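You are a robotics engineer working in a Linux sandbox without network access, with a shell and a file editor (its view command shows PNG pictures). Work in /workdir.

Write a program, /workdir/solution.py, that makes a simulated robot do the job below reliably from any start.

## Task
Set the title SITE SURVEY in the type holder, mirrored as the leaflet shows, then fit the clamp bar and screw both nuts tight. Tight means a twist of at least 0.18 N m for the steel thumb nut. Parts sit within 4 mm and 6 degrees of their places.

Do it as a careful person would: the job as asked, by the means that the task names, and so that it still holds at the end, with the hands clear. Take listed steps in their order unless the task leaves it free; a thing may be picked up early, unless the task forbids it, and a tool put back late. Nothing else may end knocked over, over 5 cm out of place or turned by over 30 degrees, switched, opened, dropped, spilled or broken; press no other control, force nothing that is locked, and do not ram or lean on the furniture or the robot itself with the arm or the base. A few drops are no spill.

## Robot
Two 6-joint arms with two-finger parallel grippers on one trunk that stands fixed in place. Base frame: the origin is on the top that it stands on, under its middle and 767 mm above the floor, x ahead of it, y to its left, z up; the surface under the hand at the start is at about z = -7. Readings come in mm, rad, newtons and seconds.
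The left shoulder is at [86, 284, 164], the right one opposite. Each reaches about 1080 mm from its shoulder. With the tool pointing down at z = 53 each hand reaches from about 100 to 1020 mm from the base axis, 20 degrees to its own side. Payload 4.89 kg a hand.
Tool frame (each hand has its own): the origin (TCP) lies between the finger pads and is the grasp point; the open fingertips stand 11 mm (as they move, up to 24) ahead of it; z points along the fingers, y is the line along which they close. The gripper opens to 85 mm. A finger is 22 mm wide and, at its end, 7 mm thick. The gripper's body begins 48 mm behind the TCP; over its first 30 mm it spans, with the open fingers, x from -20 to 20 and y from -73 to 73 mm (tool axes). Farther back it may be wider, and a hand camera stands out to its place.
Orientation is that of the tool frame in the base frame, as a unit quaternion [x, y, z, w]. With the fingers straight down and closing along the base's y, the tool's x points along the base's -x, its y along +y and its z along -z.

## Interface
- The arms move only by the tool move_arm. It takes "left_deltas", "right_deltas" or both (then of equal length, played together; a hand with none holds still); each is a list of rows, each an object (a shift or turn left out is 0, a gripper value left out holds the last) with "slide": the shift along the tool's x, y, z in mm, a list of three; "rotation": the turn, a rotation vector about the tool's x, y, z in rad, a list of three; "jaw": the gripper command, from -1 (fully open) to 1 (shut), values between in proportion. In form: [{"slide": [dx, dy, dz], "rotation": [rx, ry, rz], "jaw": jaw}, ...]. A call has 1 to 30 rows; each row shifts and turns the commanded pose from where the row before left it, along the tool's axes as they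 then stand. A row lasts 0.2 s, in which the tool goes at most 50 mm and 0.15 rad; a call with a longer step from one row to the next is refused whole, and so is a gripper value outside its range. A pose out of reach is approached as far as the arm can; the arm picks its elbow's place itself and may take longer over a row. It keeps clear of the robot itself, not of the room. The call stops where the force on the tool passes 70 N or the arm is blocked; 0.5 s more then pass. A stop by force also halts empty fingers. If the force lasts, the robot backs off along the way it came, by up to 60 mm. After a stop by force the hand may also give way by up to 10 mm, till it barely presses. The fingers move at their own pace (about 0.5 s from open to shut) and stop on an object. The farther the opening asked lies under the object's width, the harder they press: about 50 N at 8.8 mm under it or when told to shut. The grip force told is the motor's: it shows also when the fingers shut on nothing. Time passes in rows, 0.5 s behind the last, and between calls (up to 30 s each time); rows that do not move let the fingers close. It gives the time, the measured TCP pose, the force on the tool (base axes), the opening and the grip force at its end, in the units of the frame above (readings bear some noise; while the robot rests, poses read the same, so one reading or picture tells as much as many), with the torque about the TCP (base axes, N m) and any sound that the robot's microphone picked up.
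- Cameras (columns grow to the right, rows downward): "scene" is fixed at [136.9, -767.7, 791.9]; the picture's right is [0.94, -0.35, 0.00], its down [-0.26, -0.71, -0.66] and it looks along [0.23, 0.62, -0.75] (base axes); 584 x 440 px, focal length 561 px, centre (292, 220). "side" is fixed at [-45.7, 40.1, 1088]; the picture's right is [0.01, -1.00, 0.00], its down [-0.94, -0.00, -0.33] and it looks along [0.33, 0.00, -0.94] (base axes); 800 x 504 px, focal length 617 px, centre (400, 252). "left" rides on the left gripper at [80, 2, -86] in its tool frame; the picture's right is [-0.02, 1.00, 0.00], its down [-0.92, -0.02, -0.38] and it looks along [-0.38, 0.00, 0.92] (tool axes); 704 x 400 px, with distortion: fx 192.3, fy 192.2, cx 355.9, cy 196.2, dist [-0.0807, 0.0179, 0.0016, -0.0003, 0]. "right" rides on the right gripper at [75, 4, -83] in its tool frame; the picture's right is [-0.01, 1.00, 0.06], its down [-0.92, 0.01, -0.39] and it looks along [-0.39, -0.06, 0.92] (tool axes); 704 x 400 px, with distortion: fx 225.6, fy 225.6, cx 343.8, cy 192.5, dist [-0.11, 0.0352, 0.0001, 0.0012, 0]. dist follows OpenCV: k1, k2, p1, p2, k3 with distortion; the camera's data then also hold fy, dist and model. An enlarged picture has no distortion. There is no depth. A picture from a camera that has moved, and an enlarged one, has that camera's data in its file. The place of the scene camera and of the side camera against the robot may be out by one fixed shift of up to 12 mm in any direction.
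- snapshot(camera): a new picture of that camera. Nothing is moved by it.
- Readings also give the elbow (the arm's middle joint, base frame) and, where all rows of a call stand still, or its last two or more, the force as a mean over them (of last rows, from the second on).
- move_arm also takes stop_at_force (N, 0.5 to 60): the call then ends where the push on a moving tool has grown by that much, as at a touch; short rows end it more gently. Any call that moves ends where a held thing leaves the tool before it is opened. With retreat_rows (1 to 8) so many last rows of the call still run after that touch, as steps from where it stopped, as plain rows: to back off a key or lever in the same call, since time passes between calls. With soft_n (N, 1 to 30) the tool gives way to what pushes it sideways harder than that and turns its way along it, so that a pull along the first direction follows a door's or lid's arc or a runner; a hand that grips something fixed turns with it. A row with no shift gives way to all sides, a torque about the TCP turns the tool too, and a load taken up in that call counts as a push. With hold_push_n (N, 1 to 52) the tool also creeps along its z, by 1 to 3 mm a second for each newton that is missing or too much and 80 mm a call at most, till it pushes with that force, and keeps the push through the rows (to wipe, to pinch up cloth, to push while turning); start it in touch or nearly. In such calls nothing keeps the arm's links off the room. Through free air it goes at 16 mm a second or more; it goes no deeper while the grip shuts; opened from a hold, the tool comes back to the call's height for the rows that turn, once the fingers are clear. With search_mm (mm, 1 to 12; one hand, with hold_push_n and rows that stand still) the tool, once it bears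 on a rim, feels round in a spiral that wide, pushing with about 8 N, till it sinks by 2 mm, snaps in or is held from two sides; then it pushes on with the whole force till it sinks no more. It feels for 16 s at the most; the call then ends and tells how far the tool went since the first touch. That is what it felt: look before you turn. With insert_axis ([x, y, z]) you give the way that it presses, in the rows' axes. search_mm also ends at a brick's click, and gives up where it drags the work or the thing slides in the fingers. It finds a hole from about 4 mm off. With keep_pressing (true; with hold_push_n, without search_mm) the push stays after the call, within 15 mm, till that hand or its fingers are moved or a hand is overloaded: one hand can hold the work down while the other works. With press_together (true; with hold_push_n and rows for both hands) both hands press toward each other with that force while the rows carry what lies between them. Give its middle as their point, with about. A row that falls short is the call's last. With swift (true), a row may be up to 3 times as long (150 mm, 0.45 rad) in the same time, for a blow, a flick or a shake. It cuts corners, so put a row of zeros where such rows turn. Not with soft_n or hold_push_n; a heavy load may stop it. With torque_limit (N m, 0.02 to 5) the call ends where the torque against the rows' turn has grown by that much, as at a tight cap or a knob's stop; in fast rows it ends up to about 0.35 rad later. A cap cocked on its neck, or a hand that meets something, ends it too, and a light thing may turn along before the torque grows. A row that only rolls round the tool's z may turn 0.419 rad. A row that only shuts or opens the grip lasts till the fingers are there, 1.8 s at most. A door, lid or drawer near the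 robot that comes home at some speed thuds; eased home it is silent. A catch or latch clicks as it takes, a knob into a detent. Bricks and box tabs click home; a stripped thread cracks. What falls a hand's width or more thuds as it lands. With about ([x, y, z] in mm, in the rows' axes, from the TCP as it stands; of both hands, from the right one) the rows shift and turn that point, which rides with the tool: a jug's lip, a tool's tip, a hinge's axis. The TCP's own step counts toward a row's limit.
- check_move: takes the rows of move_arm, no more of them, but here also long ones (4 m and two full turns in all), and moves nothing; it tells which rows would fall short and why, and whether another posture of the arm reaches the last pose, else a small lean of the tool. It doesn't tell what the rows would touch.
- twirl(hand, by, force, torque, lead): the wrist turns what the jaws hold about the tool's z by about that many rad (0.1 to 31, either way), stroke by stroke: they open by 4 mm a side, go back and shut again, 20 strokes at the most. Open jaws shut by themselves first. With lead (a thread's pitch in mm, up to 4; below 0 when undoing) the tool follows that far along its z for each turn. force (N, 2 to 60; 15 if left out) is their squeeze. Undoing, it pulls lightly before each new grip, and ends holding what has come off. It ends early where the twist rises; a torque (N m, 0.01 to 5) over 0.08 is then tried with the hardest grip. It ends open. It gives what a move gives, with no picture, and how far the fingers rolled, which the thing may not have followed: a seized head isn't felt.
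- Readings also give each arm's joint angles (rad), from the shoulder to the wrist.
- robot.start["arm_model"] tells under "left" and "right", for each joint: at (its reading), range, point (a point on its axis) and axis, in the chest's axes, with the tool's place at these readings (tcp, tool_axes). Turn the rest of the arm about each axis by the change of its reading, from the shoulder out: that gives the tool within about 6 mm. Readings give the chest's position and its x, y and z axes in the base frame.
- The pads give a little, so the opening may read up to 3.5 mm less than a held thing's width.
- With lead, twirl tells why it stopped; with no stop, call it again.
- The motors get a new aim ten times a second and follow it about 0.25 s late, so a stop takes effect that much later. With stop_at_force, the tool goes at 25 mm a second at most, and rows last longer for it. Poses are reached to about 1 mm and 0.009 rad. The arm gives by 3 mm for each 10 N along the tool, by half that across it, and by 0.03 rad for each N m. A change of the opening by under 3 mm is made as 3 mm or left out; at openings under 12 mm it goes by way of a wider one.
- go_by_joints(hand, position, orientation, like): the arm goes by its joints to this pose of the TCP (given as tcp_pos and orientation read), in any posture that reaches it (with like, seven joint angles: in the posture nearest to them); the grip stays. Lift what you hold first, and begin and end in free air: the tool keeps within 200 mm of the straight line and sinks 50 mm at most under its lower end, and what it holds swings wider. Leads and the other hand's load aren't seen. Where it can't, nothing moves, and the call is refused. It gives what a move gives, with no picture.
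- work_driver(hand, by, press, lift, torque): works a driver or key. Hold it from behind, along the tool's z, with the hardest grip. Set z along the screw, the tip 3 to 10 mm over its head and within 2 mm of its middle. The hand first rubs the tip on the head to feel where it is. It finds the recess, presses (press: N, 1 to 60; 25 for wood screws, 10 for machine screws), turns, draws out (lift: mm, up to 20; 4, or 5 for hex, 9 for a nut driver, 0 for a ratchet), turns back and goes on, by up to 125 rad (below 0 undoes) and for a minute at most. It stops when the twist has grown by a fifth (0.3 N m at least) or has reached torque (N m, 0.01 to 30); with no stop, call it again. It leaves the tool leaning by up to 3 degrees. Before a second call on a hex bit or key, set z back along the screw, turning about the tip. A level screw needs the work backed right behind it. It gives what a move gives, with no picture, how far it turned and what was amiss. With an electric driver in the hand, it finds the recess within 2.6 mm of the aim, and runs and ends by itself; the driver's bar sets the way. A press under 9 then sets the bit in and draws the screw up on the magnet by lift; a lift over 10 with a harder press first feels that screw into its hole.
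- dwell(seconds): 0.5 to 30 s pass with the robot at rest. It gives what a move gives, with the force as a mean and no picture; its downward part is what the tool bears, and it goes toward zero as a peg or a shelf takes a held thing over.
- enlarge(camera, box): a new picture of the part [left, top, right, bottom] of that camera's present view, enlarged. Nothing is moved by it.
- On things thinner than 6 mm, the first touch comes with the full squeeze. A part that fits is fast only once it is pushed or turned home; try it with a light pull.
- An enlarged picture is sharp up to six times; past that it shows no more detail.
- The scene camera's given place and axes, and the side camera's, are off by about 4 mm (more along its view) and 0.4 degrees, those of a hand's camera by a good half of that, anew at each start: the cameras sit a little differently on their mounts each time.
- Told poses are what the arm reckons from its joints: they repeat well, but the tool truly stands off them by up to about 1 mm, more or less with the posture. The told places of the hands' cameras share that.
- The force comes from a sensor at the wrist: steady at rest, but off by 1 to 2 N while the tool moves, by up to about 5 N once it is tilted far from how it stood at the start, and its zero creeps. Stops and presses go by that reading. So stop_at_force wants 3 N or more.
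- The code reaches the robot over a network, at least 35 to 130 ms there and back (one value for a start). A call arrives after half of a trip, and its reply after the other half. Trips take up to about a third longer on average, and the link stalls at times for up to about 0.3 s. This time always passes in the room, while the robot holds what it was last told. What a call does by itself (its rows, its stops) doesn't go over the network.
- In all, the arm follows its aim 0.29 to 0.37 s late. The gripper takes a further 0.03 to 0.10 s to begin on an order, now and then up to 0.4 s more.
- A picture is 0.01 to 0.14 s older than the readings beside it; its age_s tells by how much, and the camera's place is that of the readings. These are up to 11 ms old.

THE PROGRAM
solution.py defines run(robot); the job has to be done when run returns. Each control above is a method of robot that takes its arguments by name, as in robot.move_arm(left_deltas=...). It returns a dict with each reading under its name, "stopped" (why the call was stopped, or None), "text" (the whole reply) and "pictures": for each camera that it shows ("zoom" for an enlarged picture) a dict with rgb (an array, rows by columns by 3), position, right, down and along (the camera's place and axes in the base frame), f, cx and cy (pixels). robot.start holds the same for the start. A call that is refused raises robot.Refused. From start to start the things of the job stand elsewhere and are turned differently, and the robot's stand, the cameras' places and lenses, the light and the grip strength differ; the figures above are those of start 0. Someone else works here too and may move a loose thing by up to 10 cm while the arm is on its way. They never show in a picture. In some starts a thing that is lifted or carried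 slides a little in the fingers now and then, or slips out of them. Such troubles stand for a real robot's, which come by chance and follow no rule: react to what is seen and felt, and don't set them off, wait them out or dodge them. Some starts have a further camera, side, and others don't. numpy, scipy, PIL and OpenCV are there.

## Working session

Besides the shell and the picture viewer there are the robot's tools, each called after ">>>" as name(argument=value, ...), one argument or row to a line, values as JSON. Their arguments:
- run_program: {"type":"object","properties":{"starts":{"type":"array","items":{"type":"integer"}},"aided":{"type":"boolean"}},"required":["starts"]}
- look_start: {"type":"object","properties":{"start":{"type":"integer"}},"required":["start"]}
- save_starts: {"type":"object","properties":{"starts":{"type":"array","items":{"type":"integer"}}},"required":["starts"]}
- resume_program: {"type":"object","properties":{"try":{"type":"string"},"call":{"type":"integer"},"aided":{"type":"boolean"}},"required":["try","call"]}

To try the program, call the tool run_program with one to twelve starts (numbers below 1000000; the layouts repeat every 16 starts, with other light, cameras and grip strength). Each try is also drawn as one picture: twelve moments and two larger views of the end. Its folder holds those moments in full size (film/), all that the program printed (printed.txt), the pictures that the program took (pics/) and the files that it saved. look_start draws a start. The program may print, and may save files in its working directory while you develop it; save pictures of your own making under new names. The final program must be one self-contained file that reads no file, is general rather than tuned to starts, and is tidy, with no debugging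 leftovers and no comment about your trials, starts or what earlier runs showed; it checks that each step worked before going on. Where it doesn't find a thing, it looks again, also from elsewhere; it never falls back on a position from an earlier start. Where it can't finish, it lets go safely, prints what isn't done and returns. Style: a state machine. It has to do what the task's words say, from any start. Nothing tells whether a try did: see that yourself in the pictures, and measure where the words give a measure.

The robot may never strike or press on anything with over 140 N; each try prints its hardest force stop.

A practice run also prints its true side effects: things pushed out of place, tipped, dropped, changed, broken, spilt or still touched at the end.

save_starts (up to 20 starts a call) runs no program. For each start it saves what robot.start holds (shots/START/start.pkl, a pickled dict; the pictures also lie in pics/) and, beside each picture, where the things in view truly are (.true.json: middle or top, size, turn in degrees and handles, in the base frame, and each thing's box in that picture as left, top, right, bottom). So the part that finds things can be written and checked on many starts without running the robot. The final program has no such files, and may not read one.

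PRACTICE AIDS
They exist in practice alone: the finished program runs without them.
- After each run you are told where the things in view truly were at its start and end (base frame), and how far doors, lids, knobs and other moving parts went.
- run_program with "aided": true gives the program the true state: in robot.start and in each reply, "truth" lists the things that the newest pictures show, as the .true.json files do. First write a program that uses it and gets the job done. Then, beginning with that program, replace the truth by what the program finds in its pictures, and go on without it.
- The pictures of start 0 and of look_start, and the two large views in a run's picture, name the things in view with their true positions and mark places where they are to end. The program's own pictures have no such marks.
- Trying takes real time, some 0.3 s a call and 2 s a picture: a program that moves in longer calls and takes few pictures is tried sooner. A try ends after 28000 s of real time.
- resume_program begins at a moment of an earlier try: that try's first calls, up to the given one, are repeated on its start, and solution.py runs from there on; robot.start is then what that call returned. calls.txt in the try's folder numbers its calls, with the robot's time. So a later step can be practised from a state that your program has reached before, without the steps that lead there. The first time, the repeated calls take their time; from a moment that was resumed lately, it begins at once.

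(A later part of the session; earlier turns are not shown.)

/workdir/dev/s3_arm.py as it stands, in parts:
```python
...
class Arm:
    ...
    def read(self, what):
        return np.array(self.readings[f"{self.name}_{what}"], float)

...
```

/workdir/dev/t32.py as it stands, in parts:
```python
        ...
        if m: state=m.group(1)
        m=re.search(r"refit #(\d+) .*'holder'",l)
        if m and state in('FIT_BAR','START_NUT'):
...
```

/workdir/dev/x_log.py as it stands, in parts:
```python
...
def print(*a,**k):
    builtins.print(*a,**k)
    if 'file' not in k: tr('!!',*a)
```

>>> run_program(
  starts=[1026,1030,1032,1033,1034,1037,1038,1039,1028,1029,1036,1031],
)

```text
start 1026: the program ran to its end; ended at 1996 s after 1386 calls; force stops 0; side effects: none; picture: runs/026_start1026/film.png
truly, at the start (base frame, mm): type holder middle [369.0, -101.0, 7.0], turned 176.0 degrees; brass letter s middle [307.0, 337.0, 11.0], turned -84.0 degrees; brass letter i middle [481.0, -230.0, 11.0], turned -85.0 degrees; brass letter t middle [459.0, 241.0, 5.0], turned -43.0 degrees; brass letter e middle [290.0, 129.0, 11.0], turned 107.0 degrees; brass space middle [393.0, -200.0, 9.0], turned 51.0 degrees; brass letter s middle [472.0, 183.0, 5.0], turned -20.0 degrees; brass letter u middle [200.0, 91.0, 2.0], turned 51.0 degrees; brass letter r middle [188.0, -256.0, 5.0], turned -143.0 degrees; brass letter v middle [163.0, 154.0, 5.0], turned -121.0 degrees; brass letter e middle [345.0, -247.0, 11.0], turned -30.0 degrees; brass letter y middle [326.0, 198.0, 11.0], turned 79.0 degrees; clamp bar middle [346.0, -420.0, 8.0], turned 120.0 degrees; steel thumb nut middle [290.0, -215.0, 5.0], turned -40.0 degrees; steel thumb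 nut middle [464.0, -295.0, 5.0], turned 108.0 degrees; type leaflet middle [635.0, -50.0, 130.0], turned -93.0 degrees
truly, at the end (base frame, mm): type holder middle [523.0, 77.0, 7.0], turned -146.0 degrees; brass letter s middle [469.0, 31.0, 15.0], turned -146.0 degrees; brass letter i middle [478.0, 37.0, 15.0], turned -146.0 degrees; brass letter t middle [489.0, 44.0, 15.0], turned -145.0 degrees; brass letter e middle [500.0, 53.0, 15.0], turned -145.0 degrees; brass space middle [510.0, 59.0, 14.0], turned 35.0 degrees; brass letter s middle [519.0, 66.0, 15.0], turned -145.0 degrees; brass letter u middle [531.0, 74.0, 15.0], turned -145.0 degrees; brass letter r middle [544.0, 83.0, 15.0], turned -145.0 degrees; brass letter v middle [557.0, 92.0, 15.0], turned -146.0 degrees; brass letter e middle [570.0, 101.0, 15.0], turned -146.0 degrees; brass letter y middle [583.0, 109.0, 15.0], turned -146.0 degrees; clamp bar middle [515.0, 89.0, 16.0], turned -146.0 degrees; steel thumb nut middle [500.0, -99.0, -1.0], turned 45.0 degrees; steel thumb nut middle [427.0, 29.0, 20.0], turned 120.0 degrees; brass letter n middle [382.0, 315.0, 12.0], turned -86.0 degrees
truly, parts that move: old report foot prong turns from 0 (shut) to 90 (open) degrees: 90 at the start, 90 to 90 on the way, 90 at the end
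PICK: the fingers did not close on the letter U.
VERIFY: the thumb nut does not show in its seat.
The thumb nut sits badly in the fingers and is taken anew.
PUT_DOWN: the right arm stopped: stopped in row 6 (right hand): the force on the tool changed by as much as was asked; the commanded pose now lies on the row's line, as far along as the tool got.
PUT_DOWN: the right arm stopped: stopped in row 6 (right hand): the force on the tool changed by as much as was asked; the commanded pose now lies on the row's line, as far along as the tool got.
PUT_DOWN: the right arm stopped: stopped in row 6 (right hand): the force on the tool changed by as much as was asked; the commanded pose now lies on the row's line, as far along as the tool got.
RECOVER: the right arm stopped: stopped in row 2 (right hand): the held thing left the tool; the commanded pose is now the measured one.
START_NUT: the thumb nut has not caught the thread.
START_NUT: the thumb nut has not caught the thread.
START_NUT: the thumb nut has not caught the thread.
START_NUT: the thumb nut has not caught the thread.
START_NUT: the thumb nut has not caught the thread.
START_NUT: the thumb nut has not caught the thread.
START_NUT: the thumb nut has not caught the thread.
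START_NUT: the thumb nut has not caught the thread.
PICK: no hand gets at the thumb nut.
PICK: no hand gets at the thumb nut.
Not in place: thumb nut, thumb nut

start 1030: the program ran to its end; ended at 1308 s after 707 calls; force stops 0; side effects: none; picture: runs/026_start1030/film.png
truly, at the start (base frame, mm): type holder middle [356.0, 22.0, 11.0], turned -179.0 degrees; brass letter s middle [220.0, 346.0, 9.0], turned -124.0 degrees; brass letter i middle [481.0, -215.0, 15.0], turned -156.0 degrees; brass letter t middle [402.0, -307.0, 15.0], turned -121.0 degrees; brass letter e middle [481.0, 183.0, 15.0], turned -92.0 degrees; brass space middle [349.0, -306.0, 13.0], turned -41.0 degrees; brass letter s middle [341.0, 309.0, 15.0], turned -102.0 degrees; brass letter u middle [365.0, 416.0, 9.0], turned 135.0 degrees; brass letter r middle [382.0, -216.0, 15.0], turned -45.0 degrees; brass letter v middle [503.0, 251.0, 12.0], turned 134.0 degrees; brass letter e middle [431.0, 289.0, 15.0], turned -132.0 degrees; brass letter y middle [357.0, 187.0, 15.0], turned -42.0 degrees; clamp bar middle [186.0, -308.0, 14.0], turned 168.0 degrees; steel thumb nut middle [183.0, -150.0, 3.0], turned -72.0 degrees; steel thumb nut middle [381.0, -361.0, 9.0], turned -28.0 degrees; brass letter o middle [451.0, 201.0, 16.0], turned -93.0 degrees
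truly, at the end (base frame, mm): type holder middle [353.0, 20.0, 11.0], turned -179.0 degrees; brass letter s middle [281.0, 11.0, 20.0], turned -179.0 degrees; brass letter i middle [292.0, 12.0, 20.0], turned -179.0 degrees; brass letter t middle [304.0, 12.0, 20.0], turned -179.0 degrees; brass letter e middle [404.0, 13.0, 20.0], turned -179.0 degrees; brass space middle [330.0, 12.0, 18.0], turned 1.0 degrees; brass letter s middle [342.0, 12.0, 20.0], turned -179.0 degrees; brass letter u middle [356.0, 13.0, 20.0], turned -179.0 degrees; brass letter r middle [372.0, 13.0, 20.0], turned -179.0 degrees; brass letter v middle [389.0, 13.0, 20.0], turned -179.0 degrees; brass letter e middle [318.0, 12.0, 20.0], turned -179.0 degrees; brass letter y middle [421.0, 14.0, 20.0], turned -179.0 degrees; clamp bar middle [352.0, 35.0, 21.0], turned -179.0 degrees; steel thumb nut middle [244.0, 33.0, 24.0], turned 110.0 degrees; steel thumb nut middle [462.0, 37.0, 24.0], turned -178.0 degrees; brass letter n middle [457.0, 332.0, 14.0], turned -91.0 degrees
truly, parts that move: old report foot prong turns from 0 (shut) to 90 (open) degrees: 90 at the start, 90 to 90 on the way, 90 at the end; old report foot prong root turns from 0 (shut) to 75 (open) degrees: -0 at the start, -0 to -0 on the way, -0 at the end
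The title is set and clamped.

start 1032: the program ran to its end; ended at 1330 s after 696 calls; force stops 0; side effects: none; picture: runs/026_start1032/film.png
truly, at the start (base frame, mm): type holder middle [318.0, -25.0, 7.0], turned -46.0 degrees; brass letter s middle [386.0, -238.0, 11.0], turned 172.0 degrees; brass letter i middle [500.0, -332.0, 11.0], turned -67.0 degrees; brass letter t middle [307.0, 225.0, 11.0], turned -174.0 degrees; brass letter e middle [310.0, 323.0, 11.0], turned 2.0 degrees; brass space middle [340.0, 280.0, 9.0], turned -85.0 degrees; brass letter s middle [516.0, 307.0, 4.0], turned 130.0 degrees; brass letter u middle [219.0, 333.0, 4.0], turned -180.0 degrees; brass letter r middle [198.0, -290.0, 4.0], turned 122.0 degrees; brass letter v middle [469.0, 254.0, 11.0], turned 74.0 degrees; brass letter e middle [469.0, -271.0, 11.0], turned -102.0 degrees; brass letter y middle [265.0, 284.0, 11.0], turned -127.0 degrees; clamp bar middle [390.0, -422.0, 14.0], turned 167.0 degrees; steel thumb nut middle [426.0, -348.0, 4.0], turned -51.0 degrees; steel thumb nut middle [465.0, -379.0, 4.0], turned 116.0 degrees; type leaflet middle [667.0, -16.0, 117.0], turned -77.0 degrees
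truly, at the end (base frame, mm): type holder middle [316.0, -27.0, 7.0], turned -46.0 degrees; brass letter s middle [331.0, -30.0, 16.0], turned -46.0 degrees; brass letter i middle [370.0, -70.0, 16.0], turned -46.0 degrees; brass letter t middle [361.0, -61.0, 16.0], turned -46.0 degrees; brass letter e middle [350.0, -49.0, 16.0], turned -46.0 degrees; brass space middle [340.0, -39.0, 14.0], turned 134.0 degrees; brass letter s middle [378.0, -79.0, 16.0], turned -46.0 degrees; brass letter u middle [320.0, -18.0, 16.0], turned -46.0 degrees; brass letter r middle [308.0, -6.0, 16.0], turned -46.0 degrees; brass letter v middle [295.0, 8.0, 16.0], turned -46.0 degrees; brass letter e middle [283.0, 21.0, 16.0], turned -46.0 degrees; brass letter y middle [271.0, 33.0, 16.0], turned -46.0 degrees; clamp bar middle [304.0, -38.0, 17.0], turned -46.0 degrees; steel thumb nut middle [221.0, 50.0, 21.0], turned 175.0 degrees; steel thumb nut middle [388.0, -126.0, 21.0], turned -52.0 degrees; clamp board middle [374.0, -306.0, -1.0], turned -103.0 degrees
The title is set and clamped.

start 1033: the program ran to its end; ended at 1484 s after 905 calls; force stops 0; side effects: none; picture: runs/026_start1033/film.png
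truly, at the start (base frame, mm): type holder middle [333.0, 59.0, 12.0], turned 33.0 degrees; brass letter s middle [173.0, 268.0, 15.0], turned -150.0 degrees; brass letter i middle [354.0, -105.0, 10.0], turned -156.0 degrees; brass letter t middle [233.0, 410.0, 15.0], turned -168.0 degrees; brass letter e middle [290.0, 443.0, 10.0], turned 117.0 degrees; brass space middle [251.0, -277.0, 14.0], turned -120.0 degrees; brass letter s middle [219.0, 265.0, 15.0], turned 180.0 degrees; brass letter u middle [410.0, 367.0, 10.0], turned 102.0 degrees; brass letter r middle [265.0, -363.0, 16.0], turned 168.0 degrees; brass letter v middle [285.0, 240.0, 15.0], turned -5.0 degrees; brass letter e middle [202.0, -270.0, 10.0], turned -76.0 degrees; brass letter y middle [206.0, 353.0, 15.0], turned -180.0 degrees; clamp bar middle [380.0, -317.0, 21.0], turned 8.0 degrees; steel thumb nut middle [403.0, -243.0, 9.0], turned -52.0 degrees; steel thumb nut middle [193.0, -209.0, 3.0], turned -101.0 degrees; punch lever middle [289.0, 809.0, 109.0], turned to -0.0 degrees (shut 0.0, open 25.0)
truly, at the end (base frame, mm): type holder middle [334.0, 59.0, 12.0], turned 33.0 degrees; brass letter s middle [393.0, 108.0, 21.0], turned 33.0 degrees; brass letter i middle [383.0, 102.0, 21.0], turned 33.0 degrees; brass letter t middle [372.0, 95.0, 21.0], turned 33.0 degrees; brass letter e middle [360.0, 86.0, 21.0], turned 33.0 degrees; brass space middle [349.0, 80.0, 19.0], turned 33.0 degrees; brass letter s middle [339.0, 72.0, 21.0], turned 33.0 degrees; brass letter u middle [326.0, 64.0, 21.0], turned 33.0 degrees; brass letter r middle [312.0, 55.0, 21.0], turned 33.0 degrees; brass letter v middle [298.0, 45.0, 21.0], turned 33.0 degrees; brass letter e middle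 [284.0, 36.0, 21.0], turned 33.0 degrees; brass letter y middle [270.0, 27.0, 21.0], turned 33.0 degrees; clamp bar middle [342.0, 47.0, 22.0], turned 34.0 degrees; steel thumb nut middle [246.0, -16.0, 26.0], turned -4.0 degrees; steel thumb nut middle [437.0, 110.0, 26.0], turned -78.0 degrees; brass letter n middle [332.0, 380.0, 16.0], turned -84.0 degrees
truly, parts that move: punch lever turns from 0 (shut) to 25 (open) degrees: -0 at the start, -0 to -0 on the way, -0 at the end; old report foot prong turns from 0 (shut) to 90 (open) degrees: 90 at the start, 90 to 90 on the way, 90 at the end
The title is set and clamped.

start 1034: the program ran to its end; ended at 1340 s after 775 calls; force stops 0; side effects: none; picture: runs/026_start1034/film.png
truly, at the start (base frame, mm): type holder middle [451.0, 45.0, 11.0], turned -61.0 degrees; brass letter s middle [320.0, 372.0, 15.0], turned 24.0 degrees; brass letter i middle [197.0, -224.0, 8.0], turned -109.0 degrees; brass letter t middle [538.0, 281.0, 4.0], turned -10.0 degrees; brass letter e middle [370.0, 324.0, 15.0], turned -172.0 degrees; brass space middle [214.0, -109.0, 7.0], turned -126.0 degrees; brass letter s middle [289.0, 236.0, 15.0], turned -112.0 degrees; brass letter u middle [341.0, -283.0, 14.0], turned -176.0 degrees; brass letter r middle [511.0, -160.0, 7.0], turned -91.0 degrees; brass letter v middle [504.0, 353.0, 15.0], turned 166.0 degrees; brass letter e middle [450.0, 371.0, 15.0], turned -5.0 degrees; brass letter y middle [230.0, 238.0, 8.0], turned -168.0 degrees; clamp bar middle [467.0, -327.0, 17.0], turned 19.0 degrees; steel thumb nut middle [448.0, -267.0, 8.0], turned -56.0 degrees; steel thumb nut middle [332.0, -189.0, 8.0], turned -155.0 degrees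; type leaflet middle [680.0, -32.0, 134.0], turned -98.0 degrees
truly, at the end (base frame, mm): type holder middle [450.0, 45.0, 11.0], turned -61.0 degrees; brass letter s middle [493.0, -16.0, 19.0], turned -61.0 degrees; brass letter i middle [487.0, -6.0, 19.0], turned 119.0 degrees; brass letter t middle [481.0, 5.0, 19.0], turned -61.0 degrees; brass letter e middle [432.0, 94.0, 19.0], turned -61.0 degrees; brass space middle [469.0, 28.0, 18.0], turned -61.0 degrees; brass letter s middle [463.0, 38.0, 19.0], turned -61.0 degrees; brass letter u middle [456.0, 51.0, 19.0], turned -61.0 degrees; brass letter r middle [448.0, 66.0, 19.0], turned -61.0 degrees; brass letter v middle [440.0, 80.0, 19.0], turned -61.0 degrees; brass letter e middle [474.0, 17.0, 19.0], turned -61.0 degrees; brass letter y middle [425.0, 108.0, 19.0], turned -61.0 degrees; clamp bar middle [438.0, 38.0, 20.0], turned -61.0 degrees; steel thumb nut middle [490.0, -59.0, 24.0], turned 104.0 degrees; steel thumb nut middle [385.0, 134.0, 24.0], turned 2.0 degrees; cover letter middle [297.0, -569.0, -2.0], its own corners [[181.0, -701.0, -2.0], [397.0, -714.0, -2.0], [413.0, -436.0, -2.0], [198.0, -423.0, -3.0]], 100% lying open
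The title is set and clamped.

start 1037: the program ran to its end; ended at 1508 s after 858 calls; force stops 0; side effects: none; picture: runs/026_start1037/film.png
truly, at the start (base frame, mm): type holder middle [383.0, 25.0, 11.0], turned -119.0 degrees; brass letter s middle [195.0, 277.0, 8.0], turned -75.0 degrees; brass letter i middle [527.0, -369.0, 8.0], turned 45.0 degrees; brass letter t middle [206.0, 415.0, 7.0], turned 3.0 degrees; brass letter e middle [499.0, 226.0, 4.0], turned -73.0 degrees; brass space middle [272.0, -293.0, 12.0], turned -96.0 degrees; brass letter s middle [411.0, 446.0, 8.0], turned -107.0 degrees; brass letter u middle [483.0, 328.0, 8.0], turned 29.0 degrees; brass letter r middle [256.0, 161.0, 14.0], turned -98.0 degrees; brass letter v middle [422.0, -183.0, 14.0], turned -18.0 degrees; brass letter e middle [325.0, -299.0, 14.0], turned -67.0 degrees; brass letter y middle [195.0, 142.0, 8.0], turned 171.0 degrees; clamp bar middle [381.0, -387.0, 12.0], turned -86.0 degrees; steel thumb nut middle [405.0, -168.0, 8.0], turned 50.0 degrees; steel thumb nut middle [246.0, -195.0, 8.0], turned -55.0 degrees; brass letter l middle [473.0, -170.0, 15.0], turned -82.0 degrees
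truly, at the end (base frame, mm): type holder middle [382.0, 25.0, 11.0], turned -119.0 degrees; brass letter s middle [383.0, 10.0, 19.0], turned -119.0 degrees; brass letter i middle [358.0, -34.0, 19.0], turned 61.0 degrees; brass letter t middle [364.0, -23.0, 19.0], turned -119.0 degrees; brass letter e middle [371.0, -11.0, 19.0], turned -119.0 degrees; brass space middle [377.0, 0.0, 17.0], turned 61.0 degrees; brass letter s middle [353.0, -44.0, 19.0], turned -119.0 degrees; brass letter u middle [391.0, 23.0, 19.0], turned -119.0 degrees; brass letter r middle [398.0, 38.0, 19.0], turned -119.0 degrees; brass letter v middle [407.0, 53.0, 19.0], turned -119.0 degrees; brass letter e middle [415.0, 66.0, 19.0], turned -119.0 degrees; brass letter y middle [423.0, 81.0, 19.0], turned -120.0 degrees; clamp bar middle [370.0, 32.0, 20.0], turned 61.0 degrees; steel thumb nut middle [424.0, 129.0, 24.0], turned 1.0 degrees; steel thumb nut middle [315.0, -65.0, 24.0], turned -125.0 degrees; brass letter n middle [403.0, 380.0, 14.0], turned -80.0 degrees
truly, parts that move: old report foot prong turns from 0 (shut) to 90 (open) degrees: 90 at the start, 90 to 90 on the way, 90 at the end
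The thumb nut sits badly in the fingers and is taken anew.
The title is set and clamped.

start 1038: the program ran to its end; ended at 1270 s after 765 calls; force stops 0; side effects: none; picture: runs/026_start1038/film.png
truly, at the start (base frame, mm): type holder middle [304.0, -27.0, 4.0], turned 111.0 degrees; brass letter s middle [398.0, 275.0, 1.0], turned -116.0 degrees; brass letter i middle [368.0, -256.0, 7.0], turned 159.0 degrees; brass letter t middle [298.0, 298.0, 7.0], turned -43.0 degrees; brass letter e middle [178.0, 191.0, 7.0], turned 86.0 degrees; brass space middle [195.0, -252.0, 0.0], turned -35.0 degrees; brass letter s middle [235.0, 189.0, 7.0], turned 84.0 degrees; brass letter u middle [183.0, 295.0, 7.0], turned -75.0 degrees; brass letter r middle [298.0, -175.0, -2.0], turned -50.0 degrees; brass letter v middle [462.0, 197.0, 1.0], turned -31.0 degrees; brass letter e middle [205.0, -305.0, 1.0], turned 31.0 degrees; brass letter y middle [367.0, 130.0, 7.0], turned -179.0 degrees; clamp bar middle [455.0, -413.0, 8.0], turned 129.0 degrees; steel thumb nut middle [459.0, -277.0, 1.0], turned 69.0 degrees; steel thumb nut middle [410.0, -216.0, 1.0], turned 109.0 degrees; type leaflet middle [646.0, -84.0, 130.0], turned -89.0 degrees
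truly, at the end (base frame, mm): type holder middle [304.0, -28.0, 4.0], turned 111.0 degrees; brass letter s middle [272.0, 34.0, 11.0], turned 111.0 degrees; brass letter i middle [276.0, 25.0, 11.0], turned -69.0 degrees; brass letter t middle [280.0, 14.0, 11.0], turned 111.0 degrees; brass letter e middle [285.0, 1.0, 11.0], turned 111.0 degrees; brass space middle [289.0, -10.0, 10.0], turned -69.0 degrees; brass letter s middle [293.0, -20.0, 11.0], turned 111.0 degrees; brass letter u middle [298.0, -33.0, 11.0], turned 111.0 degrees; brass letter r middle [303.0, -47.0, 11.0], turned 111.0 degrees; brass letter v middle [309.0, -62.0, 11.0], turned 111.0 degrees; brass letter e middle [314.0, -76.0, 11.0], turned 111.0 degrees; brass letter y middle [320.0, -90.0, 11.0], turned 111.0 degrees; clamp bar middle [317.0, -23.0, 12.0], turned 111.0 degrees; steel thumb nut middle [354.0, -120.0, 16.0], turned -91.0 degrees; steel thumb nut middle [280.0, 74.0, 16.0], turned -29.0 degrees; brass letter n middle [337.0, 311.0, 8.0], turned -83.0 degrees
truly, parts that move: old report foot prong turns from 0 (shut) to 90 (open) degrees: 90 at the start, 90 to 90 on the way, 90 at the end
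The space sits badly in the fingers and is taken anew.
The title is set and clamped.

start 1039: the program ran to its end; ended at 1304 s after 824 calls; force stops 0; side effects: none; picture: runs/026_start1039/film.png
truly, at the start (base frame, mm): type holder middle [400.0, 60.0, 12.0], turned 157.0 degrees; brass letter s middle [338.0, 436.0, 16.0], turned 22.0 degrees; brass letter i middle [285.0, -300.0, 16.0], turned 133.0 degrees; brass letter t middle [480.0, -227.0, 16.0], turned -6.0 degrees; brass letter e middle [369.0, 235.0, 16.0], turned -95.0 degrees; brass space middle [250.0, -193.0, 14.0], turned -132.0 degrees; brass letter s middle [458.0, 394.0, 16.0], turned 11.0 degrees; brass letter u middle [433.0, 292.0, 16.0], turned -14.0 degrees; brass letter r middle [374.0, 391.0, 16.0], turned -159.0 degrees; brass letter v middle [283.0, 282.0, 16.0], turned -53.0 degrees; brass letter e middle [218.0, -209.0, 13.0], turned 118.0 degrees; brass letter y middle [426.0, 413.0, 16.0], turned 149.0 degrees; clamp bar middle [279.0, -345.0, 17.0], turned -6.0 degrees; steel thumb nut middle [278.0, -139.0, 9.0], turned -155.0 degrees; steel thumb nut middle [244.0, -242.0, 9.0], turned -86.0 degrees; pencil middle [751.0, 413.0, 72.0], turned -51.0 degrees
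truly, at the end (base frame, mm): type holder middle [400.0, 60.0, 12.0], turned 157.0 degrees; brass letter s middle [386.0, 57.0, 21.0], turned 157.0 degrees; brass letter i middle [339.0, 77.0, 21.0], turned 157.0 degrees; brass letter t middle [350.0, 72.0, 21.0], turned 157.0 degrees; brass letter e middle [363.0, 66.0, 21.0], turned 157.0 degrees; brass space middle [375.0, 61.0, 19.0], turned 157.0 degrees; brass letter s middle [328.0, 81.0, 21.0], turned 157.0 degrees; brass letter u middle [399.0, 51.0, 21.0], turned 157.0 degrees; brass letter r middle [414.0, 45.0, 21.0], turned 157.0 degrees; brass letter v middle [430.0, 38.0, 21.0], turned 157.0 degrees; brass letter e middle [445.0, 32.0, 21.0], turned 157.0 degrees; brass letter y middle [460.0, 26.0, 21.0], turned 157.0 degrees; clamp bar middle [406.0, 74.0, 21.0], turned -23.0 degrees; steel thumb nut middle [303.0, 116.0, 25.0], turned 49.0 degrees; steel thumb nut middle [507.0, 31.0, 25.0], turned 85.0 degrees; brass letter n middle [469.0, 366.0, 17.0], turned -106.0 degrees
PICK: the fingers did not close on the letter S.
The title is set and clamped.

start 1028: the program ran to its end; ended at 1479 s after 849 calls; force stops 0; side effects: none; picture: runs/026_start1028/film.png
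truly, at the start (base frame, mm): type holder middle [314.0, 27.0, 8.0], turned -46.0 degrees; brass letter s middle [239.0, 323.0, 12.0], turned 6.0 degrees; brass letter i middle [360.0, -379.0, 6.0], turned 37.0 degrees; brass letter t middle [442.0, 165.0, 6.0], turned -39.0 degrees; brass letter e middle [430.0, 230.0, 6.0], turned 1.0 degrees; brass space middle [451.0, -269.0, 10.0], turned -58.0 degrees; brass letter s middle [265.0, -286.0, 12.0], turned 162.0 degrees; brass letter u middle [143.0, 277.0, 6.0], turned 2.0 degrees; brass letter r middle [167.0, -294.0, 6.0], turned -82.0 degrees; brass letter v middle [290.0, 335.0, 12.0], turned 26.0 degrees; brass letter e middle [281.0, 280.0, 12.0], turned 28.0 degrees; brass letter y middle [235.0, 252.0, 12.0], turned -143.0 degrees; clamp bar middle [307.0, -339.0, 17.0], turned -172.0 degrees; steel thumb nut middle [264.0, -191.0, 5.0], turned 59.0 degrees; steel thumb nut middle [301.0, -382.0, -1.0], turned 38.0 degrees; type leaflet middle [614.0, 65.0, 137.0], turned -95.0 degrees
truly, at the end (base frame, mm): type holder middle [318.0, 23.0, 8.0], turned -46.0 degrees; brass letter s middle [377.0, -27.0, 17.0], turned -46.0 degrees; brass letter i middle [369.0, -18.0, 17.0], turned -46.0 degrees; brass letter t middle [360.0, -9.0, 17.0], turned -46.0 degrees; brass letter e middle [286.0, 67.0, 17.0], turned -46.0 degrees; brass space middle [341.0, 11.0, 15.0], turned -46.0 degrees; brass letter s middle [332.0, 20.0, 17.0], turned -46.0 degrees; brass letter u middle [322.0, 31.0, 17.0], turned -46.0 degrees; brass letter r middle [310.0, 43.0, 17.0], turned -46.0 degrees; brass letter v middle [298.0, 55.0, 17.0], turned -46.0 degrees; brass letter e middle [350.0, 2.0, 17.0], turned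 -46.0 degrees; brass letter y middle [275.0, 80.0, 17.0], turned -46.0 degrees; clamp bar middle [308.0, 12.0, 18.0], turned -46.0 degrees; steel thumb nut middle [228.0, 95.0, 22.0], turned 60.0 degrees; steel thumb nut middle [387.0, -70.0, 22.0], turned 3.0 degrees; brass letter n middle [323.0, 389.0, 12.0], turned -75.0 degrees
truly, parts that move: old report foot prong turns from 0 (shut) to 90 (open) degrees: 90 at the start, 90 to 90 on the way, 90 at the end; old report foot prong root turns from 0 (shut) to 75 (open) degrees: -0 at the start, -0 to -0 on the way, -0 at the end
SET_PIECE: the letter I does not show in the fingers.
SET_PIECE: the letter I does not show in the fingers.
The title is set and clamped.

start 1029: the program ran to its end; ended at 1313 s after 780 calls; force stops 0; side effects: none; picture: runs/026_start1029/film.png
truly, at the start (base frame, mm): type holder middle [331.0, 72.0, 8.0], turned -126.0 degrees; brass letter s middle [433.0, 390.0, 6.0], turned -72.0 degrees; brass letter i middle [289.0, -104.0, 6.0], turned -104.0 degrees; brass letter t middle [498.0, -335.0, 12.0], turned 4.0 degrees; brass letter e middle [248.0, 235.0, 12.0], turned -3.0 degrees; brass space middle [403.0, -150.0, 10.0], turned -111.0 degrees; brass letter s middle [158.0, 231.0, 6.0], turned 173.0 degrees; brass letter u middle [155.0, 177.0, 6.0], turned -36.0 degrees; brass letter r middle [410.0, 287.0, 12.0], turned 47.0 degrees; brass letter v middle [364.0, 347.0, 12.0], turned 84.0 degrees; brass letter e middle [356.0, -178.0, 12.0], turned 102.0 degrees; brass letter y middle [184.0, 394.0, 12.0], turned 74.0 degrees; clamp bar middle [388.0, -309.0, 17.0], turned 5.0 degrees; steel thumb nut middle [255.0, -165.0, 5.0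], turned -74.0 degrees; steel thumb nut middle [193.0, -122.0, -1.0], turned -146.0 degrees; brass letter o middle [371.0, 286.0, 10.0], turned -82.0 degrees
truly, at the end (base frame, mm): type holder middle [331.0, 72.0, 8.0], turned -126.0 degrees; brass letter s middle [291.0, 3.0, 17.0], turned -126.0 degrees; brass letter i middle [298.0, 13.0, 17.0], turned -126.0 degrees; brass letter t middle [306.0, 24.0, 17.0], turned -126.0 degrees; brass letter e middle [315.0, 36.0, 17.0], turned -126.0 degrees; brass space middle [323.0, 47.0, 16.0], turned 54.0 degrees; brass letter s middle [330.0, 57.0, 17.0], turned -126.0 degrees; brass letter u middle [340.0, 70.0, 17.0], turned -126.0 degrees; brass letter r middle [350.0, 85.0, 17.0], turned -126.0 degrees; brass letter v middle [360.0, 99.0, 17.0], turned -126.0 degrees; brass letter e middle [370.0, 113.0, 17.0], turned -126.0 degrees; brass letter y middle [380.0, 127.0, 17.0], turned -126.0 degrees; clamp bar middle [318.0, 82.0, 18.0], turned -126.0 degrees; steel thumb nut middle [387.0, 178.0, 22.0], turned -100.0 degrees; steel thumb nut middle [248.0, -15.0, 22.0], turned 172.0 degrees; brass letter n middle [349.0, 429.0, 10.0], turned -80.0 degrees
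The letter S sits badly in the fingers and is taken anew.
The letter S sits badly in the fingers and is taken anew.
The letter Y sits badly in the fingers and is taken anew.
The title is set and clamped.

start 1036: the program ran to its end; ended at 1378 s after 802 calls; force stops 0; side effects: none; picture: runs/026_start1036/film.png
truly, at the start (base frame, mm): type holder middle [351.0, 3.0, 12.0], turned 161.0 degrees; brass letter s middle [464.0, 110.0, 15.0], turned 21.0 degrees; brass letter i middle [317.0, -438.0, 9.0], turned 151.0 degrees; brass letter t middle [278.0, 271.0, 15.0], turned -167.0 degrees; brass letter e middle [201.0, 117.0, 9.0], turned -81.0 degrees; brass space middle [410.0, -440.0, 8.0], turned -156.0 degrees; brass letter s middle [389.0, 145.0, 15.0], turned 44.0 degrees; brass letter u middle [363.0, -335.0, 15.0], turned -67.0 degrees; brass letter r middle [460.0, 202.0, 15.0], turned -58.0 degrees; brass letter v middle [232.0, 283.0, 9.0], turned 9.0 degrees; brass letter e middle [242.0, -198.0, 9.0], turned 105.0 degrees; brass letter y middle [352.0, 154.0, 15.0], turned -49.0 degrees; clamp bar middle [214.0, -387.0, 11.0], turned -106.0 degrees; steel thumb nut middle [382.0, -291.0, 9.0], turned 12.0 degrees; steel thumb nut middle [466.0, -176.0, 4.0], turned -73.0 degrees; pencil middle [712.0, 381.0, 79.0], turned -35.0 degrees
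truly, at the end (base frame, mm): type holder middle [350.0, 3.0, 12.0], turned 161.0 degrees; brass letter s middle [337.0, -1.0, 20.0], turned 161.0 degrees; brass letter i middle [291.0, 15.0, 20.0], turned 161.0 degrees; brass letter t middle [302.0, 11.0, 20.0], turned 161.0 degrees; brass letter e middle [315.0, 7.0, 20.0], turned 161.0 degrees; brass space middle [326.0, 3.0, 18.0], turned 161.0 degrees; brass letter s middle [281.0, 18.0, 20.0], turned 161.0 degrees; brass letter u middle [350.0, -5.0, 20.0], turned 161.0 degrees; brass letter r middle [365.0, -11.0, 20.0], turned 161.0 degrees; brass letter v middle [380.0, -16.0, 20.0], turned 161.0 degrees; brass letter e middle [394.0, -21.0, 20.0], turned 161.0 degrees; brass letter y middle [409.0, -26.0, 20.0], turned 161.0 degrees; clamp bar middle [354.0, 15.0, 21.0], turned -19.0 degrees; steel thumb nut middle [454.0, -19.0, 24.0], turned -163.0 degrees; steel thumb nut middle [255.0, 50.0, 24.0], turned 92.0 degrees; punch lever middle [361.0, 670.0, 110.0], turned to -0.0 degrees (shut 0.0, open 25.0)
truly, parts that move: punch lever turns from 0 (shut) to 25 (open) degrees: -0 at the start, -0 to -0 on the way, -0 at the end
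The letter S sits badly in the fingers and is taken anew.
The letter S sits badly in the fingers and is taken anew.
The letter E sits badly in the fingers and is taken anew.
The letter E sits badly in the fingers and is taken anew.
The title is set and clamped.

start 1031: the program ran to its end; ended at 1252 s after 798 calls; force stops 0; side effects: none; picture: runs/026_start1031/film.png
truly, at the start (base frame, mm): type holder middle [360.0, 3.0, 8.0], turned -11.0 degrees; brass letter s middle [271.0, 426.0, 5.0], turned -178.0 degrees; brass letter i middle [476.0, -162.0, 5.0], turned 145.0 degrees; brass letter t middle [533.0, 224.0, 5.0], turned 107.0 degrees; brass letter e middle [367.0, -250.0, 11.0], turned 153.0 degrees; brass space middle [272.0, 216.0, 9.0], turned 155.0 degrees; brass letter s middle [236.0, 186.0, 5.0], turned 23.0 degrees; brass letter u middle [551.0, 356.0, 5.0], turned 49.0 degrees; brass letter r middle [392.0, 314.0, 11.0], turned -106.0 degrees; brass letter v middle [406.0, -262.0, 11.0], turned -16.0 degrees; brass letter e middle [224.0, -336.0, 11.0], turned -104.0 degrees; brass letter y middle [302.0, 245.0, 11.0], turned -94.0 degrees; clamp bar middle [403.0, -366.0, 16.0], turned -50.0 degrees; steel thumb nut middle [302.0, -261.0, 5.0], turned 103.0 degrees; steel thumb nut middle [184.0, -179.0, -2.0], turned -50.0 degrees; old report foot prong middle [585.0, -543.0, 3.0], turned to 90.0 degrees (shut 0.0, open 90.0)
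truly, at the end (base frame, mm): type holder middle [361.0, 2.0, 8.0], turned -11.0 degrees; brass letter s middle [375.0, 8.0, 16.0], turned -11.0 degrees; brass letter i middle [427.0, -2.0, 16.0], turned -11.0 degrees; brass letter t middle [414.0, 0.0, 16.0], turned -11.0 degrees; brass letter e middle [399.0, 3.0, 16.0], turned -11.0 degrees; brass space middle [387.0, 5.0, 14.0], turned 169.0 degrees; brass letter s middle [438.0, -5.0, 16.0], turned -11.0 degrees; brass letter u middle [359.0, 11.0, 16.0], turned -11.0 degrees; brass letter r middle [343.0, 14.0, 16.0], turned -11.0 degrees; brass letter v middle [326.0, 17.0, 16.0], turned -11.0 degrees; brass letter e middle [309.0, 21.0, 16.0], turned -11.0 degrees; brass letter y middle [293.0, 24.0, 16.0], turned -11.0 degrees; clamp bar middle [359.0, -13.0, 17.0], turned 169.0 degrees; steel thumb nut middle [245.0, 9.0, 21.0], turned -48.0 degrees; steel thumb nut middle [471.0, -35.0, 21.0], turned 115.0 degrees; brass letter n middle [466.0, 353.0, 11.0], turned -97.0 degrees
truly, parts that move: old report foot prong turns from 0 (shut) to 90 (open) degrees: 90 at the start, 90 to 90 on the way, 90 at the end
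PICK: the left arm stopped: stopped in row 3 (left hand): the held thing left the tool; the commanded pose is now the measured one.
The letter E sits badly in the fingers and is taken anew.
The letter E sits badly in the fingers and is taken anew.
The title is set and clamped.
```

```bash
cd /workdir; sort -n /tmp/mem.txt | tail -1; grep -B9 -A34 "!! VERIFY" runs/026_start1026/trace.txt | grep -v "  mv " | cut -c1-200
```

```text
3445
1129.6   call 726 twirl fingers rolled: 1.449 | strokes: 3 | stopped: the twist at the wrist rose to the torque asked for
1131.2 VERIFY 12 call 727 cpu 133
1131.2    locate #144 [197] 'holder' at [ 352.6 -111.3   10.4] yaw 172.6 up [0. 0. 1.] sc 0.947 score 0.50 [ 2.43  7.92 -0.   -0.   -0.   -2.69]
1131.2   track #145 [197] 'holder' 0.50 [ 2.43  7.92 -0.   -0.   -0.   -2.69]
1131.2    refit #146 [197] 'holder' 0.43 [ 0.05 -0.41  0.    0.   -0.   -0.04]
1131.2    refit #147 [197] 'holder' 0.00 [-1. -1.  0.  0.  0.  0.]
1131.2   track #148 [198] 'nut' 0.97 [-2.08 -2.54  0.04  0.01  0.   -0.01]
1131.2 !! VERIFY: the thumb nut does not show in its seat.
1131.2   at right [251. -81.  89.] lean 0 roll -104 gap 32.80 F [ 0.9  0.7 -0.7]
1131.2 RECOVER 12 call 729 cpu 134
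1133.3     grip 36.80 36.70
1133.3 RECHECK 12 call 730 cpu 134
1138.6    locate #149 [199, 200] 'nut' at [251.4 -81.   20.5] yaw 175.3 up [-0.01 -0.01  1.  ] sc 0.947 score 0.88 [-0.35  0.12 -0.55 -0.78  0.63  0.  ]
1149.2    locate #150 [201, 202, 203, 204] 'holder' at [ 350.9 -120.6    8.3] yaw 168.2 up [0. 0. 1.] sc 0.947 score 0.44 [ 0.5   9.86 -0.   -0.    0.   -4.37]
1149.2 CHOOSE 12 call 748 cpu 135
1149.2 PICK 12 call 748 cpu 135
1149.2   grasp 'nut' at [251.4 -81.   20.5] yaw 175.3 up [-0. -0.  1.] sc 0.947 score 0.98 right rest None lean 0 roll -60 play 14 room 4.76 rough 0.67
1164.4   track #151 [205] 'nut' 1.00 [-0.04  0.04  0.    0.   -0.   -0.06]
1168.9     grip 10.27 22.70
1170.5 PLACE_NUT 12 call 755 cpu 146
1172.9    refit #152 [206] 'nut' 0.63 [ 0.12  0.02 -0.1   0.03  0.79  0.  ]
1172.9    locate #153 [206] 'nut' at [249.8 -84.6  56.4] yaw 29.6 up [-0.16  0.01  0.99] sc 0.947 score 0.92 [-1.37  0.    4.34  0.    9.92 -0.  ]
1172.9   load firm False [ 0.7  0.2 22.7] tilt 10.00
1172.9 !! The thumb nut sits badly in the fingers and is taken anew.
1172.9 PUT_DOWN 12 call 758 cpu 147
1176.3    refit #154 [207] 'nut' 0.87 [ 1.17  0.12 -0.71  0.2   1.69 -0.03]
1176.3   load firm True [-0.5  0.3 23.7] tilt 11.68
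1178.7   call 762 move_arm stopped in row 6 (right hand): the force on the tool changed by as much as was asked; the commanded pose now lies on the row's line, as far along as the tool got
1178.7 !! PUT_DOWN: the right arm stopped: stopped in row 6 (right hand): the force on the tool changed by as much as was asked; the commanded pose now lies on the row's line, as far along as the tool
1178.7   at right [276.  37.  44.] lean 12 roll -21 gap 22.70 F [  0.8   0.2 -10.2] off [  -5.01 -128.49   -0.19]
```

```bash
cd /workdir; grep "'holder'" runs/026_start1026/trace.txt | awk '$1>850 && $1<1131' | cut -c1-150 | tail -9; grep -h "track.*'holder'" runs/02[256]*/trace.txt | sed "s/.*'holder' //" | awk '{print int($1*20)/20}' | sort | uniq -c | tr '\n' ';'; echo; cd dev; python3 fv.py 026_start1026 145 150 c3 s280
```

```text
 861.9    locate #133 [191, 192] 'holder' at [ 355.8 -104.    10.4] yaw 175.2 up [0. 0. 1.] sc 0.947 score 0.86 [-0.26  0.03 -0.    0.   -0.    0.06]
 861.9   track #134 [191, 192] 'holder' 0.85 [-0.29  0.04  0.   -0.   -0.    0.06]
 861.9    refit #135 [191, 192] 'holder' 0.55 [ 0.27 -0.73 -0.    0.   -0.    0.06]
 861.9    refit #136 [191, 192] 'holder' 0.94 [-0.04  0.76 -0.    0.   -0.   -0.06]
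 882.1    locate #140 [196] 'holder' at [ 355.4 -103.7   10.4] yaw 175.2 up [0. 0. 1.] sc 0.947 score 0.84 [ 0.14 -0.3  -0.    0.    0.   -0.  ]
 882.1   track #141 [196] 'holder' 0.84 [ 0.12 -0.29 -0.   -0.    0.   -0.02]
 882.1    refit #142 [196] 'holder' 0.70 [-0.13 -0.44  0.   -0.    0.    0.11]
 882.1    refit #143 [196] 'holder' 0.91 [-0.12  0.36  0.   -0.    0.    0.  ]
      1 0.45;      3 0.5;      4 0.55;     18 0.6;     85 0.65;    220 0.7;    265 0.75;    202 0.8;     65 0.85;      4 0.9;      1 0.95;
```

View /workdir/pics/a.png

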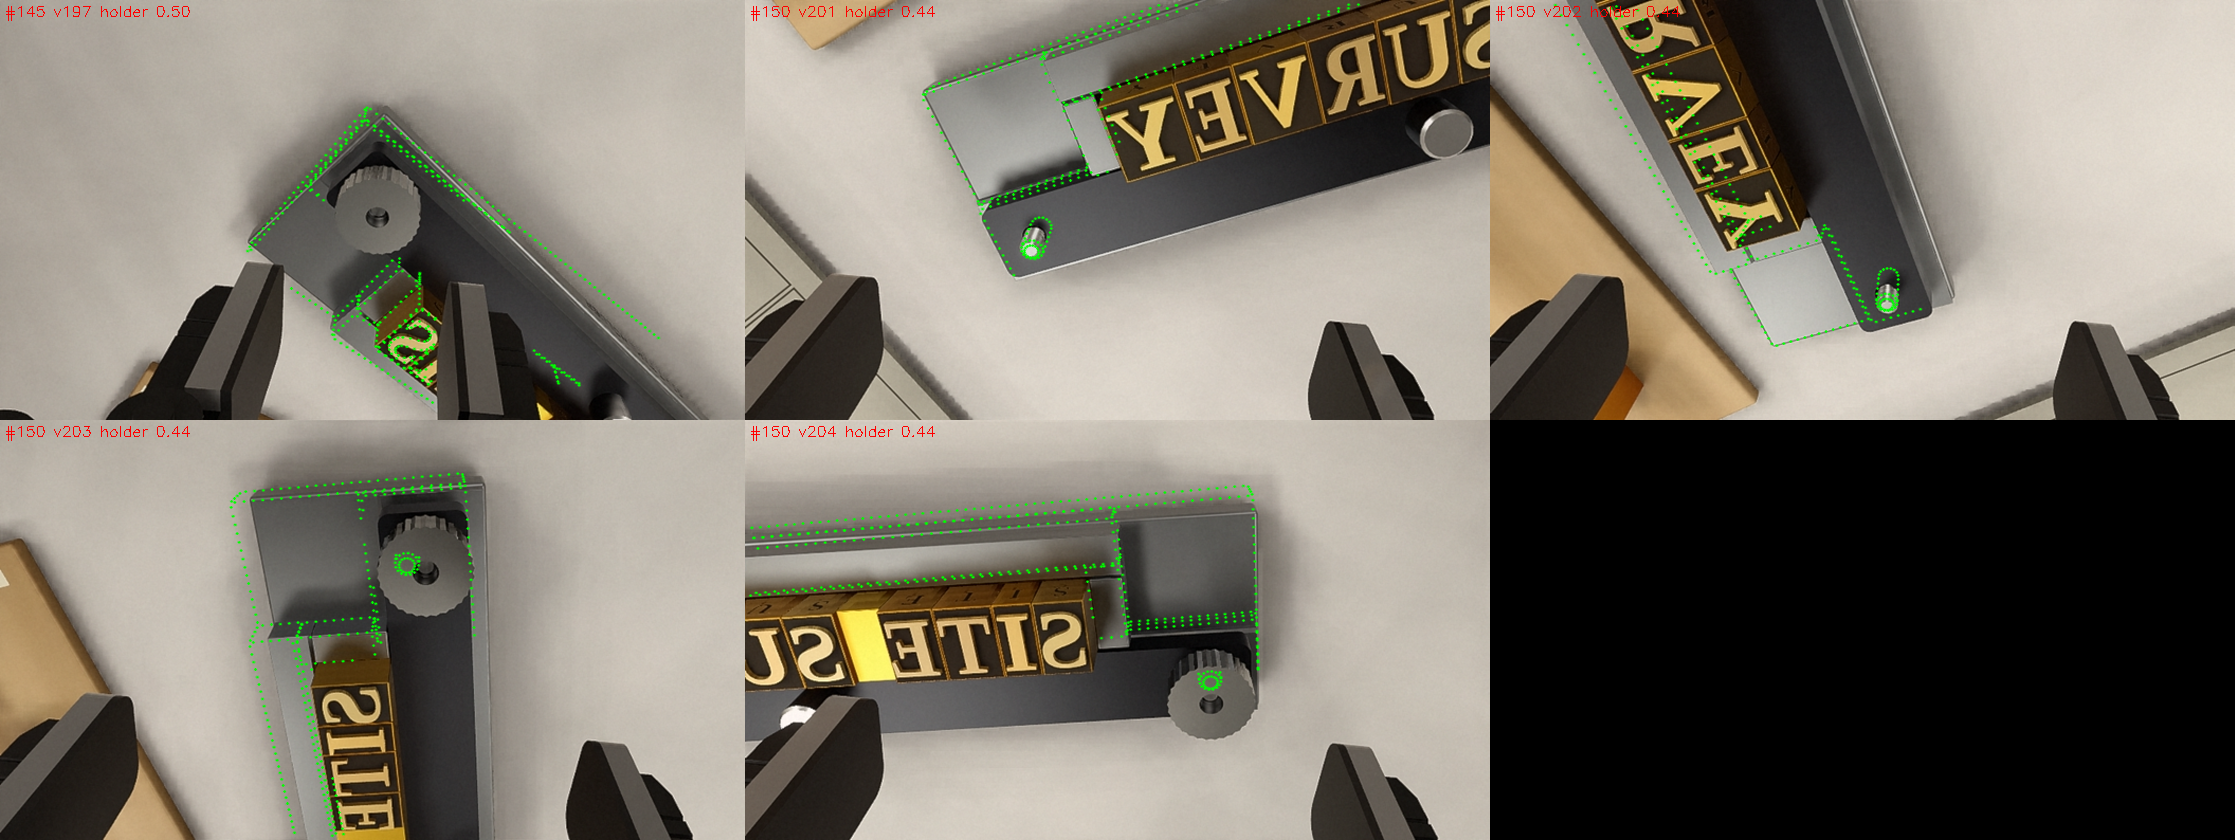

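```bash
cd /workdir; cat > solution.py <<'E'
import numpy as np
from scipy.spatial.transform import Rotation as R
def run(robot):
    s=robot.start;h='right';p0=np.array(s[h+'_tcp_pos']);last=[s]
    def mv(rows,**k):
        last[0]=robot.move_arm(**{h+'_deltas':rows},**k);return last[0][h+'_ft_torque'][2]
    def state():
        T=robot.snapshot(camera=h)['truth']
        n=min((t for t in T if 'nut' in t['name']),key=lambda t:np.linalg.norm(np.subtract(t['centre'],p0)));H=[t for t in T if 'holder' in t['name']][0]
        return 'nut',(n['yaw']-H['yaw'])%360,'holder',H['yaw']
    def wrist(to):
        d=last[0][h+'_joint angles'][-1]-to;n=int(abs(d)/.15)+1
        mv([{'rotation':[0,0,d/n]}]*n)
        e=R.from_quat(last[0][h+'_orientation']).inv().apply(p0-last[0][h+'_tcp_pos']);mv([{'slide':e.tolist()}])
    def tw(by,t):
        r=last[0]=robot.twirl(hand=h,by=by,lead=1,torque=t);print(' twirl',by,t,r['fingers rolled'],r['strokes'],r['stopped'],*state());return r['stopped']
    print(*state())
    for t,back in ((0.2,10),(0.22,13),(0.24,16),(0.22,11)):
        wrist(-1.0);mv([{'jaw':1},{}])
        u=[mv([{'rotation':[0,0,-0.015]}]) for i in range(8)];print(' undo %.2f'%np.mean(u[2:]))
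        mv([{'rotation':[0,0,-0.15]}]*back);mv([{'jaw':.25},{}]);print(*state())
        for k in range(3):
            wrist(1.0)
            if tw(2.27,t): break
    wrist(1.0);tw(0.2,0.6)
E
```

```text
(no output)
```

>>> resume_program(
  try="026_start1026",
  call=726,
  aided=true,
)

```text
start 1026: the program ran to its end; ended at 1312 s after 81 calls; force stops 0; side effects: the hand isn't clear of th nut2; picture: runs/027_start1026/film.png
truly, at the start (base frame, mm): type holder middle [369.0, -101.0, 7.0], turned 176.0 degrees; brass letter s middle [307.0, 337.0, 11.0], turned -84.0 degrees; brass letter i middle [481.0, -230.0, 11.0], turned -85.0 degrees; brass letter t middle [459.0, 241.0, 5.0], turned -43.0 degrees; brass letter e middle [290.0, 129.0, 11.0], turned 107.0 degrees; brass space middle [393.0, -200.0, 9.0], turned 51.0 degrees; brass letter s middle [472.0, 183.0, 5.0], turned -20.0 degrees; brass letter u middle [200.0, 91.0, 2.0], turned 51.0 degrees; brass letter r middle [188.0, -256.0, 5.0], turned -143.0 degrees; brass letter v middle [163.0, 154.0, 5.0], turned -121.0 degrees; brass letter e middle [345.0, -247.0, 11.0], turned -30.0 degrees; brass letter y middle [326.0, 198.0, 11.0], turned 79.0 degrees; clamp bar middle [346.0, -420.0, 8.0], turned 120.0 degrees; steel thumb nut middle [290.0, -215.0, 5.0], turned -40.0 degrees; steel thumb nut middle [464.0, -295.0, 5.0], turned 108.0 degrees; type leaflet middle [635.0, -50.0, 130.0], turned -93.0 degrees
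truly, at the end (base frame, mm): type holder middle [342.0, -137.0, 7.0], turned 155.0 degrees; brass letter s middle [275.0, -114.0, 15.0], turned 155.0 degrees; brass letter i middle [285.0, -119.0, 15.0], turned 155.0 degrees; brass letter t middle [296.0, -124.0, 15.0], turned 155.0 degrees; brass letter e middle [308.0, -129.0, 15.0], turned 155.0 degrees; brass space middle [319.0, -134.0, 14.0], turned -25.0 degrees; brass letter s middle [329.0, -139.0, 15.0], turned 155.0 degrees; brass letter u middle [342.0, -145.0, 15.0], turned 155.0 degrees; brass letter r middle [356.0, -152.0, 15.0], turned 155.0 degrees; brass letter v middle [371.0, -159.0, 15.0], turned 155.0 degrees; brass letter e middle [385.0, -166.0, 15.0], turned 155.0 degrees; brass letter y middle [399.0, -172.0, 15.0], turned 155.0 degrees; clamp bar middle [348.0, -124.0, 16.0], turned 155.0 degrees; steel thumb nut middle [291.0, -226.0, 5.0], turned -44.0 degrees; steel thumb nut middle [252.0, -79.0, 20.0], turned 51.0 degrees; clamp board middle [345.0, -314.0, 0.0], turned -96.0 degrees
truly, parts that move: old report foot prong turns from 0 (shut) to 90 (open) degrees: 90 at the start, 90 to 90 on the way, 90 at the end
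nut 261.0 holder 167.0
 undo 0.03
nut 352.0 holder 167.0
 twirl 2.27 0.2 1.396 3 the twist at the wrist rose to the torque asked for nut 263.0 holder 167.0
 undo -0.12
nut 18.0 holder 169.0
 twirl 2.27 0.22 1.449 3 the twist at the wrist rose to the torque asked for nut 259.0 holder 164.0
 undo 0.03
nut 41.0 holder 165.0
 twirl 2.27 0.24 2.269 2 None nut 271.0 holder 165.0
 twirl 2.27 0.24 0.122 2 the twist at the wrist rose to the torque asked for nut 258.0 holder 161.0
 undo -0.09
nut 359.0 holder 162.0
 twirl 2.27 0.22 1.361 3 the twist at the wrist rose to the torque asked for nut 261.0 holder 161.0
 twirl 0.2 0.6 0.209 1 None nut 256.0 holder 155.0
```

```bash
cd /workdir; python3 - <<'E'
s=open('solution.py').read()
s=s[:s.index("    print(*state())\n    for t,back")]+'''    print('open',[mv([{}]*2) for _ in range(4)])
    mv([{'jaw':1},{}]);print('shut',[mv([{}]*2) for _ in range(4)],last[0][h+'_grasp_force'],last[0][h+'_force'])
    for d,n in ((-0.03,14),(0.03,28)):
        o=[]
        for i in range(n):
            t=mv([{'rotation':[0,0,d]}]);st=state();o.append('%.2f/%d/%d'%(t,st[1],st[3]))
        print(d,*o)
    mv([{'jaw':.25},{}]);print('open',[mv([{}]*2) for _ in range(4)])
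    for j in (-1,0,1,2):
        wrist(j);print(j,[mv([{}]*2) for _ in range(2)])
'''
open('solution.py','w').write(s)
E
```

```text
(no output)
```

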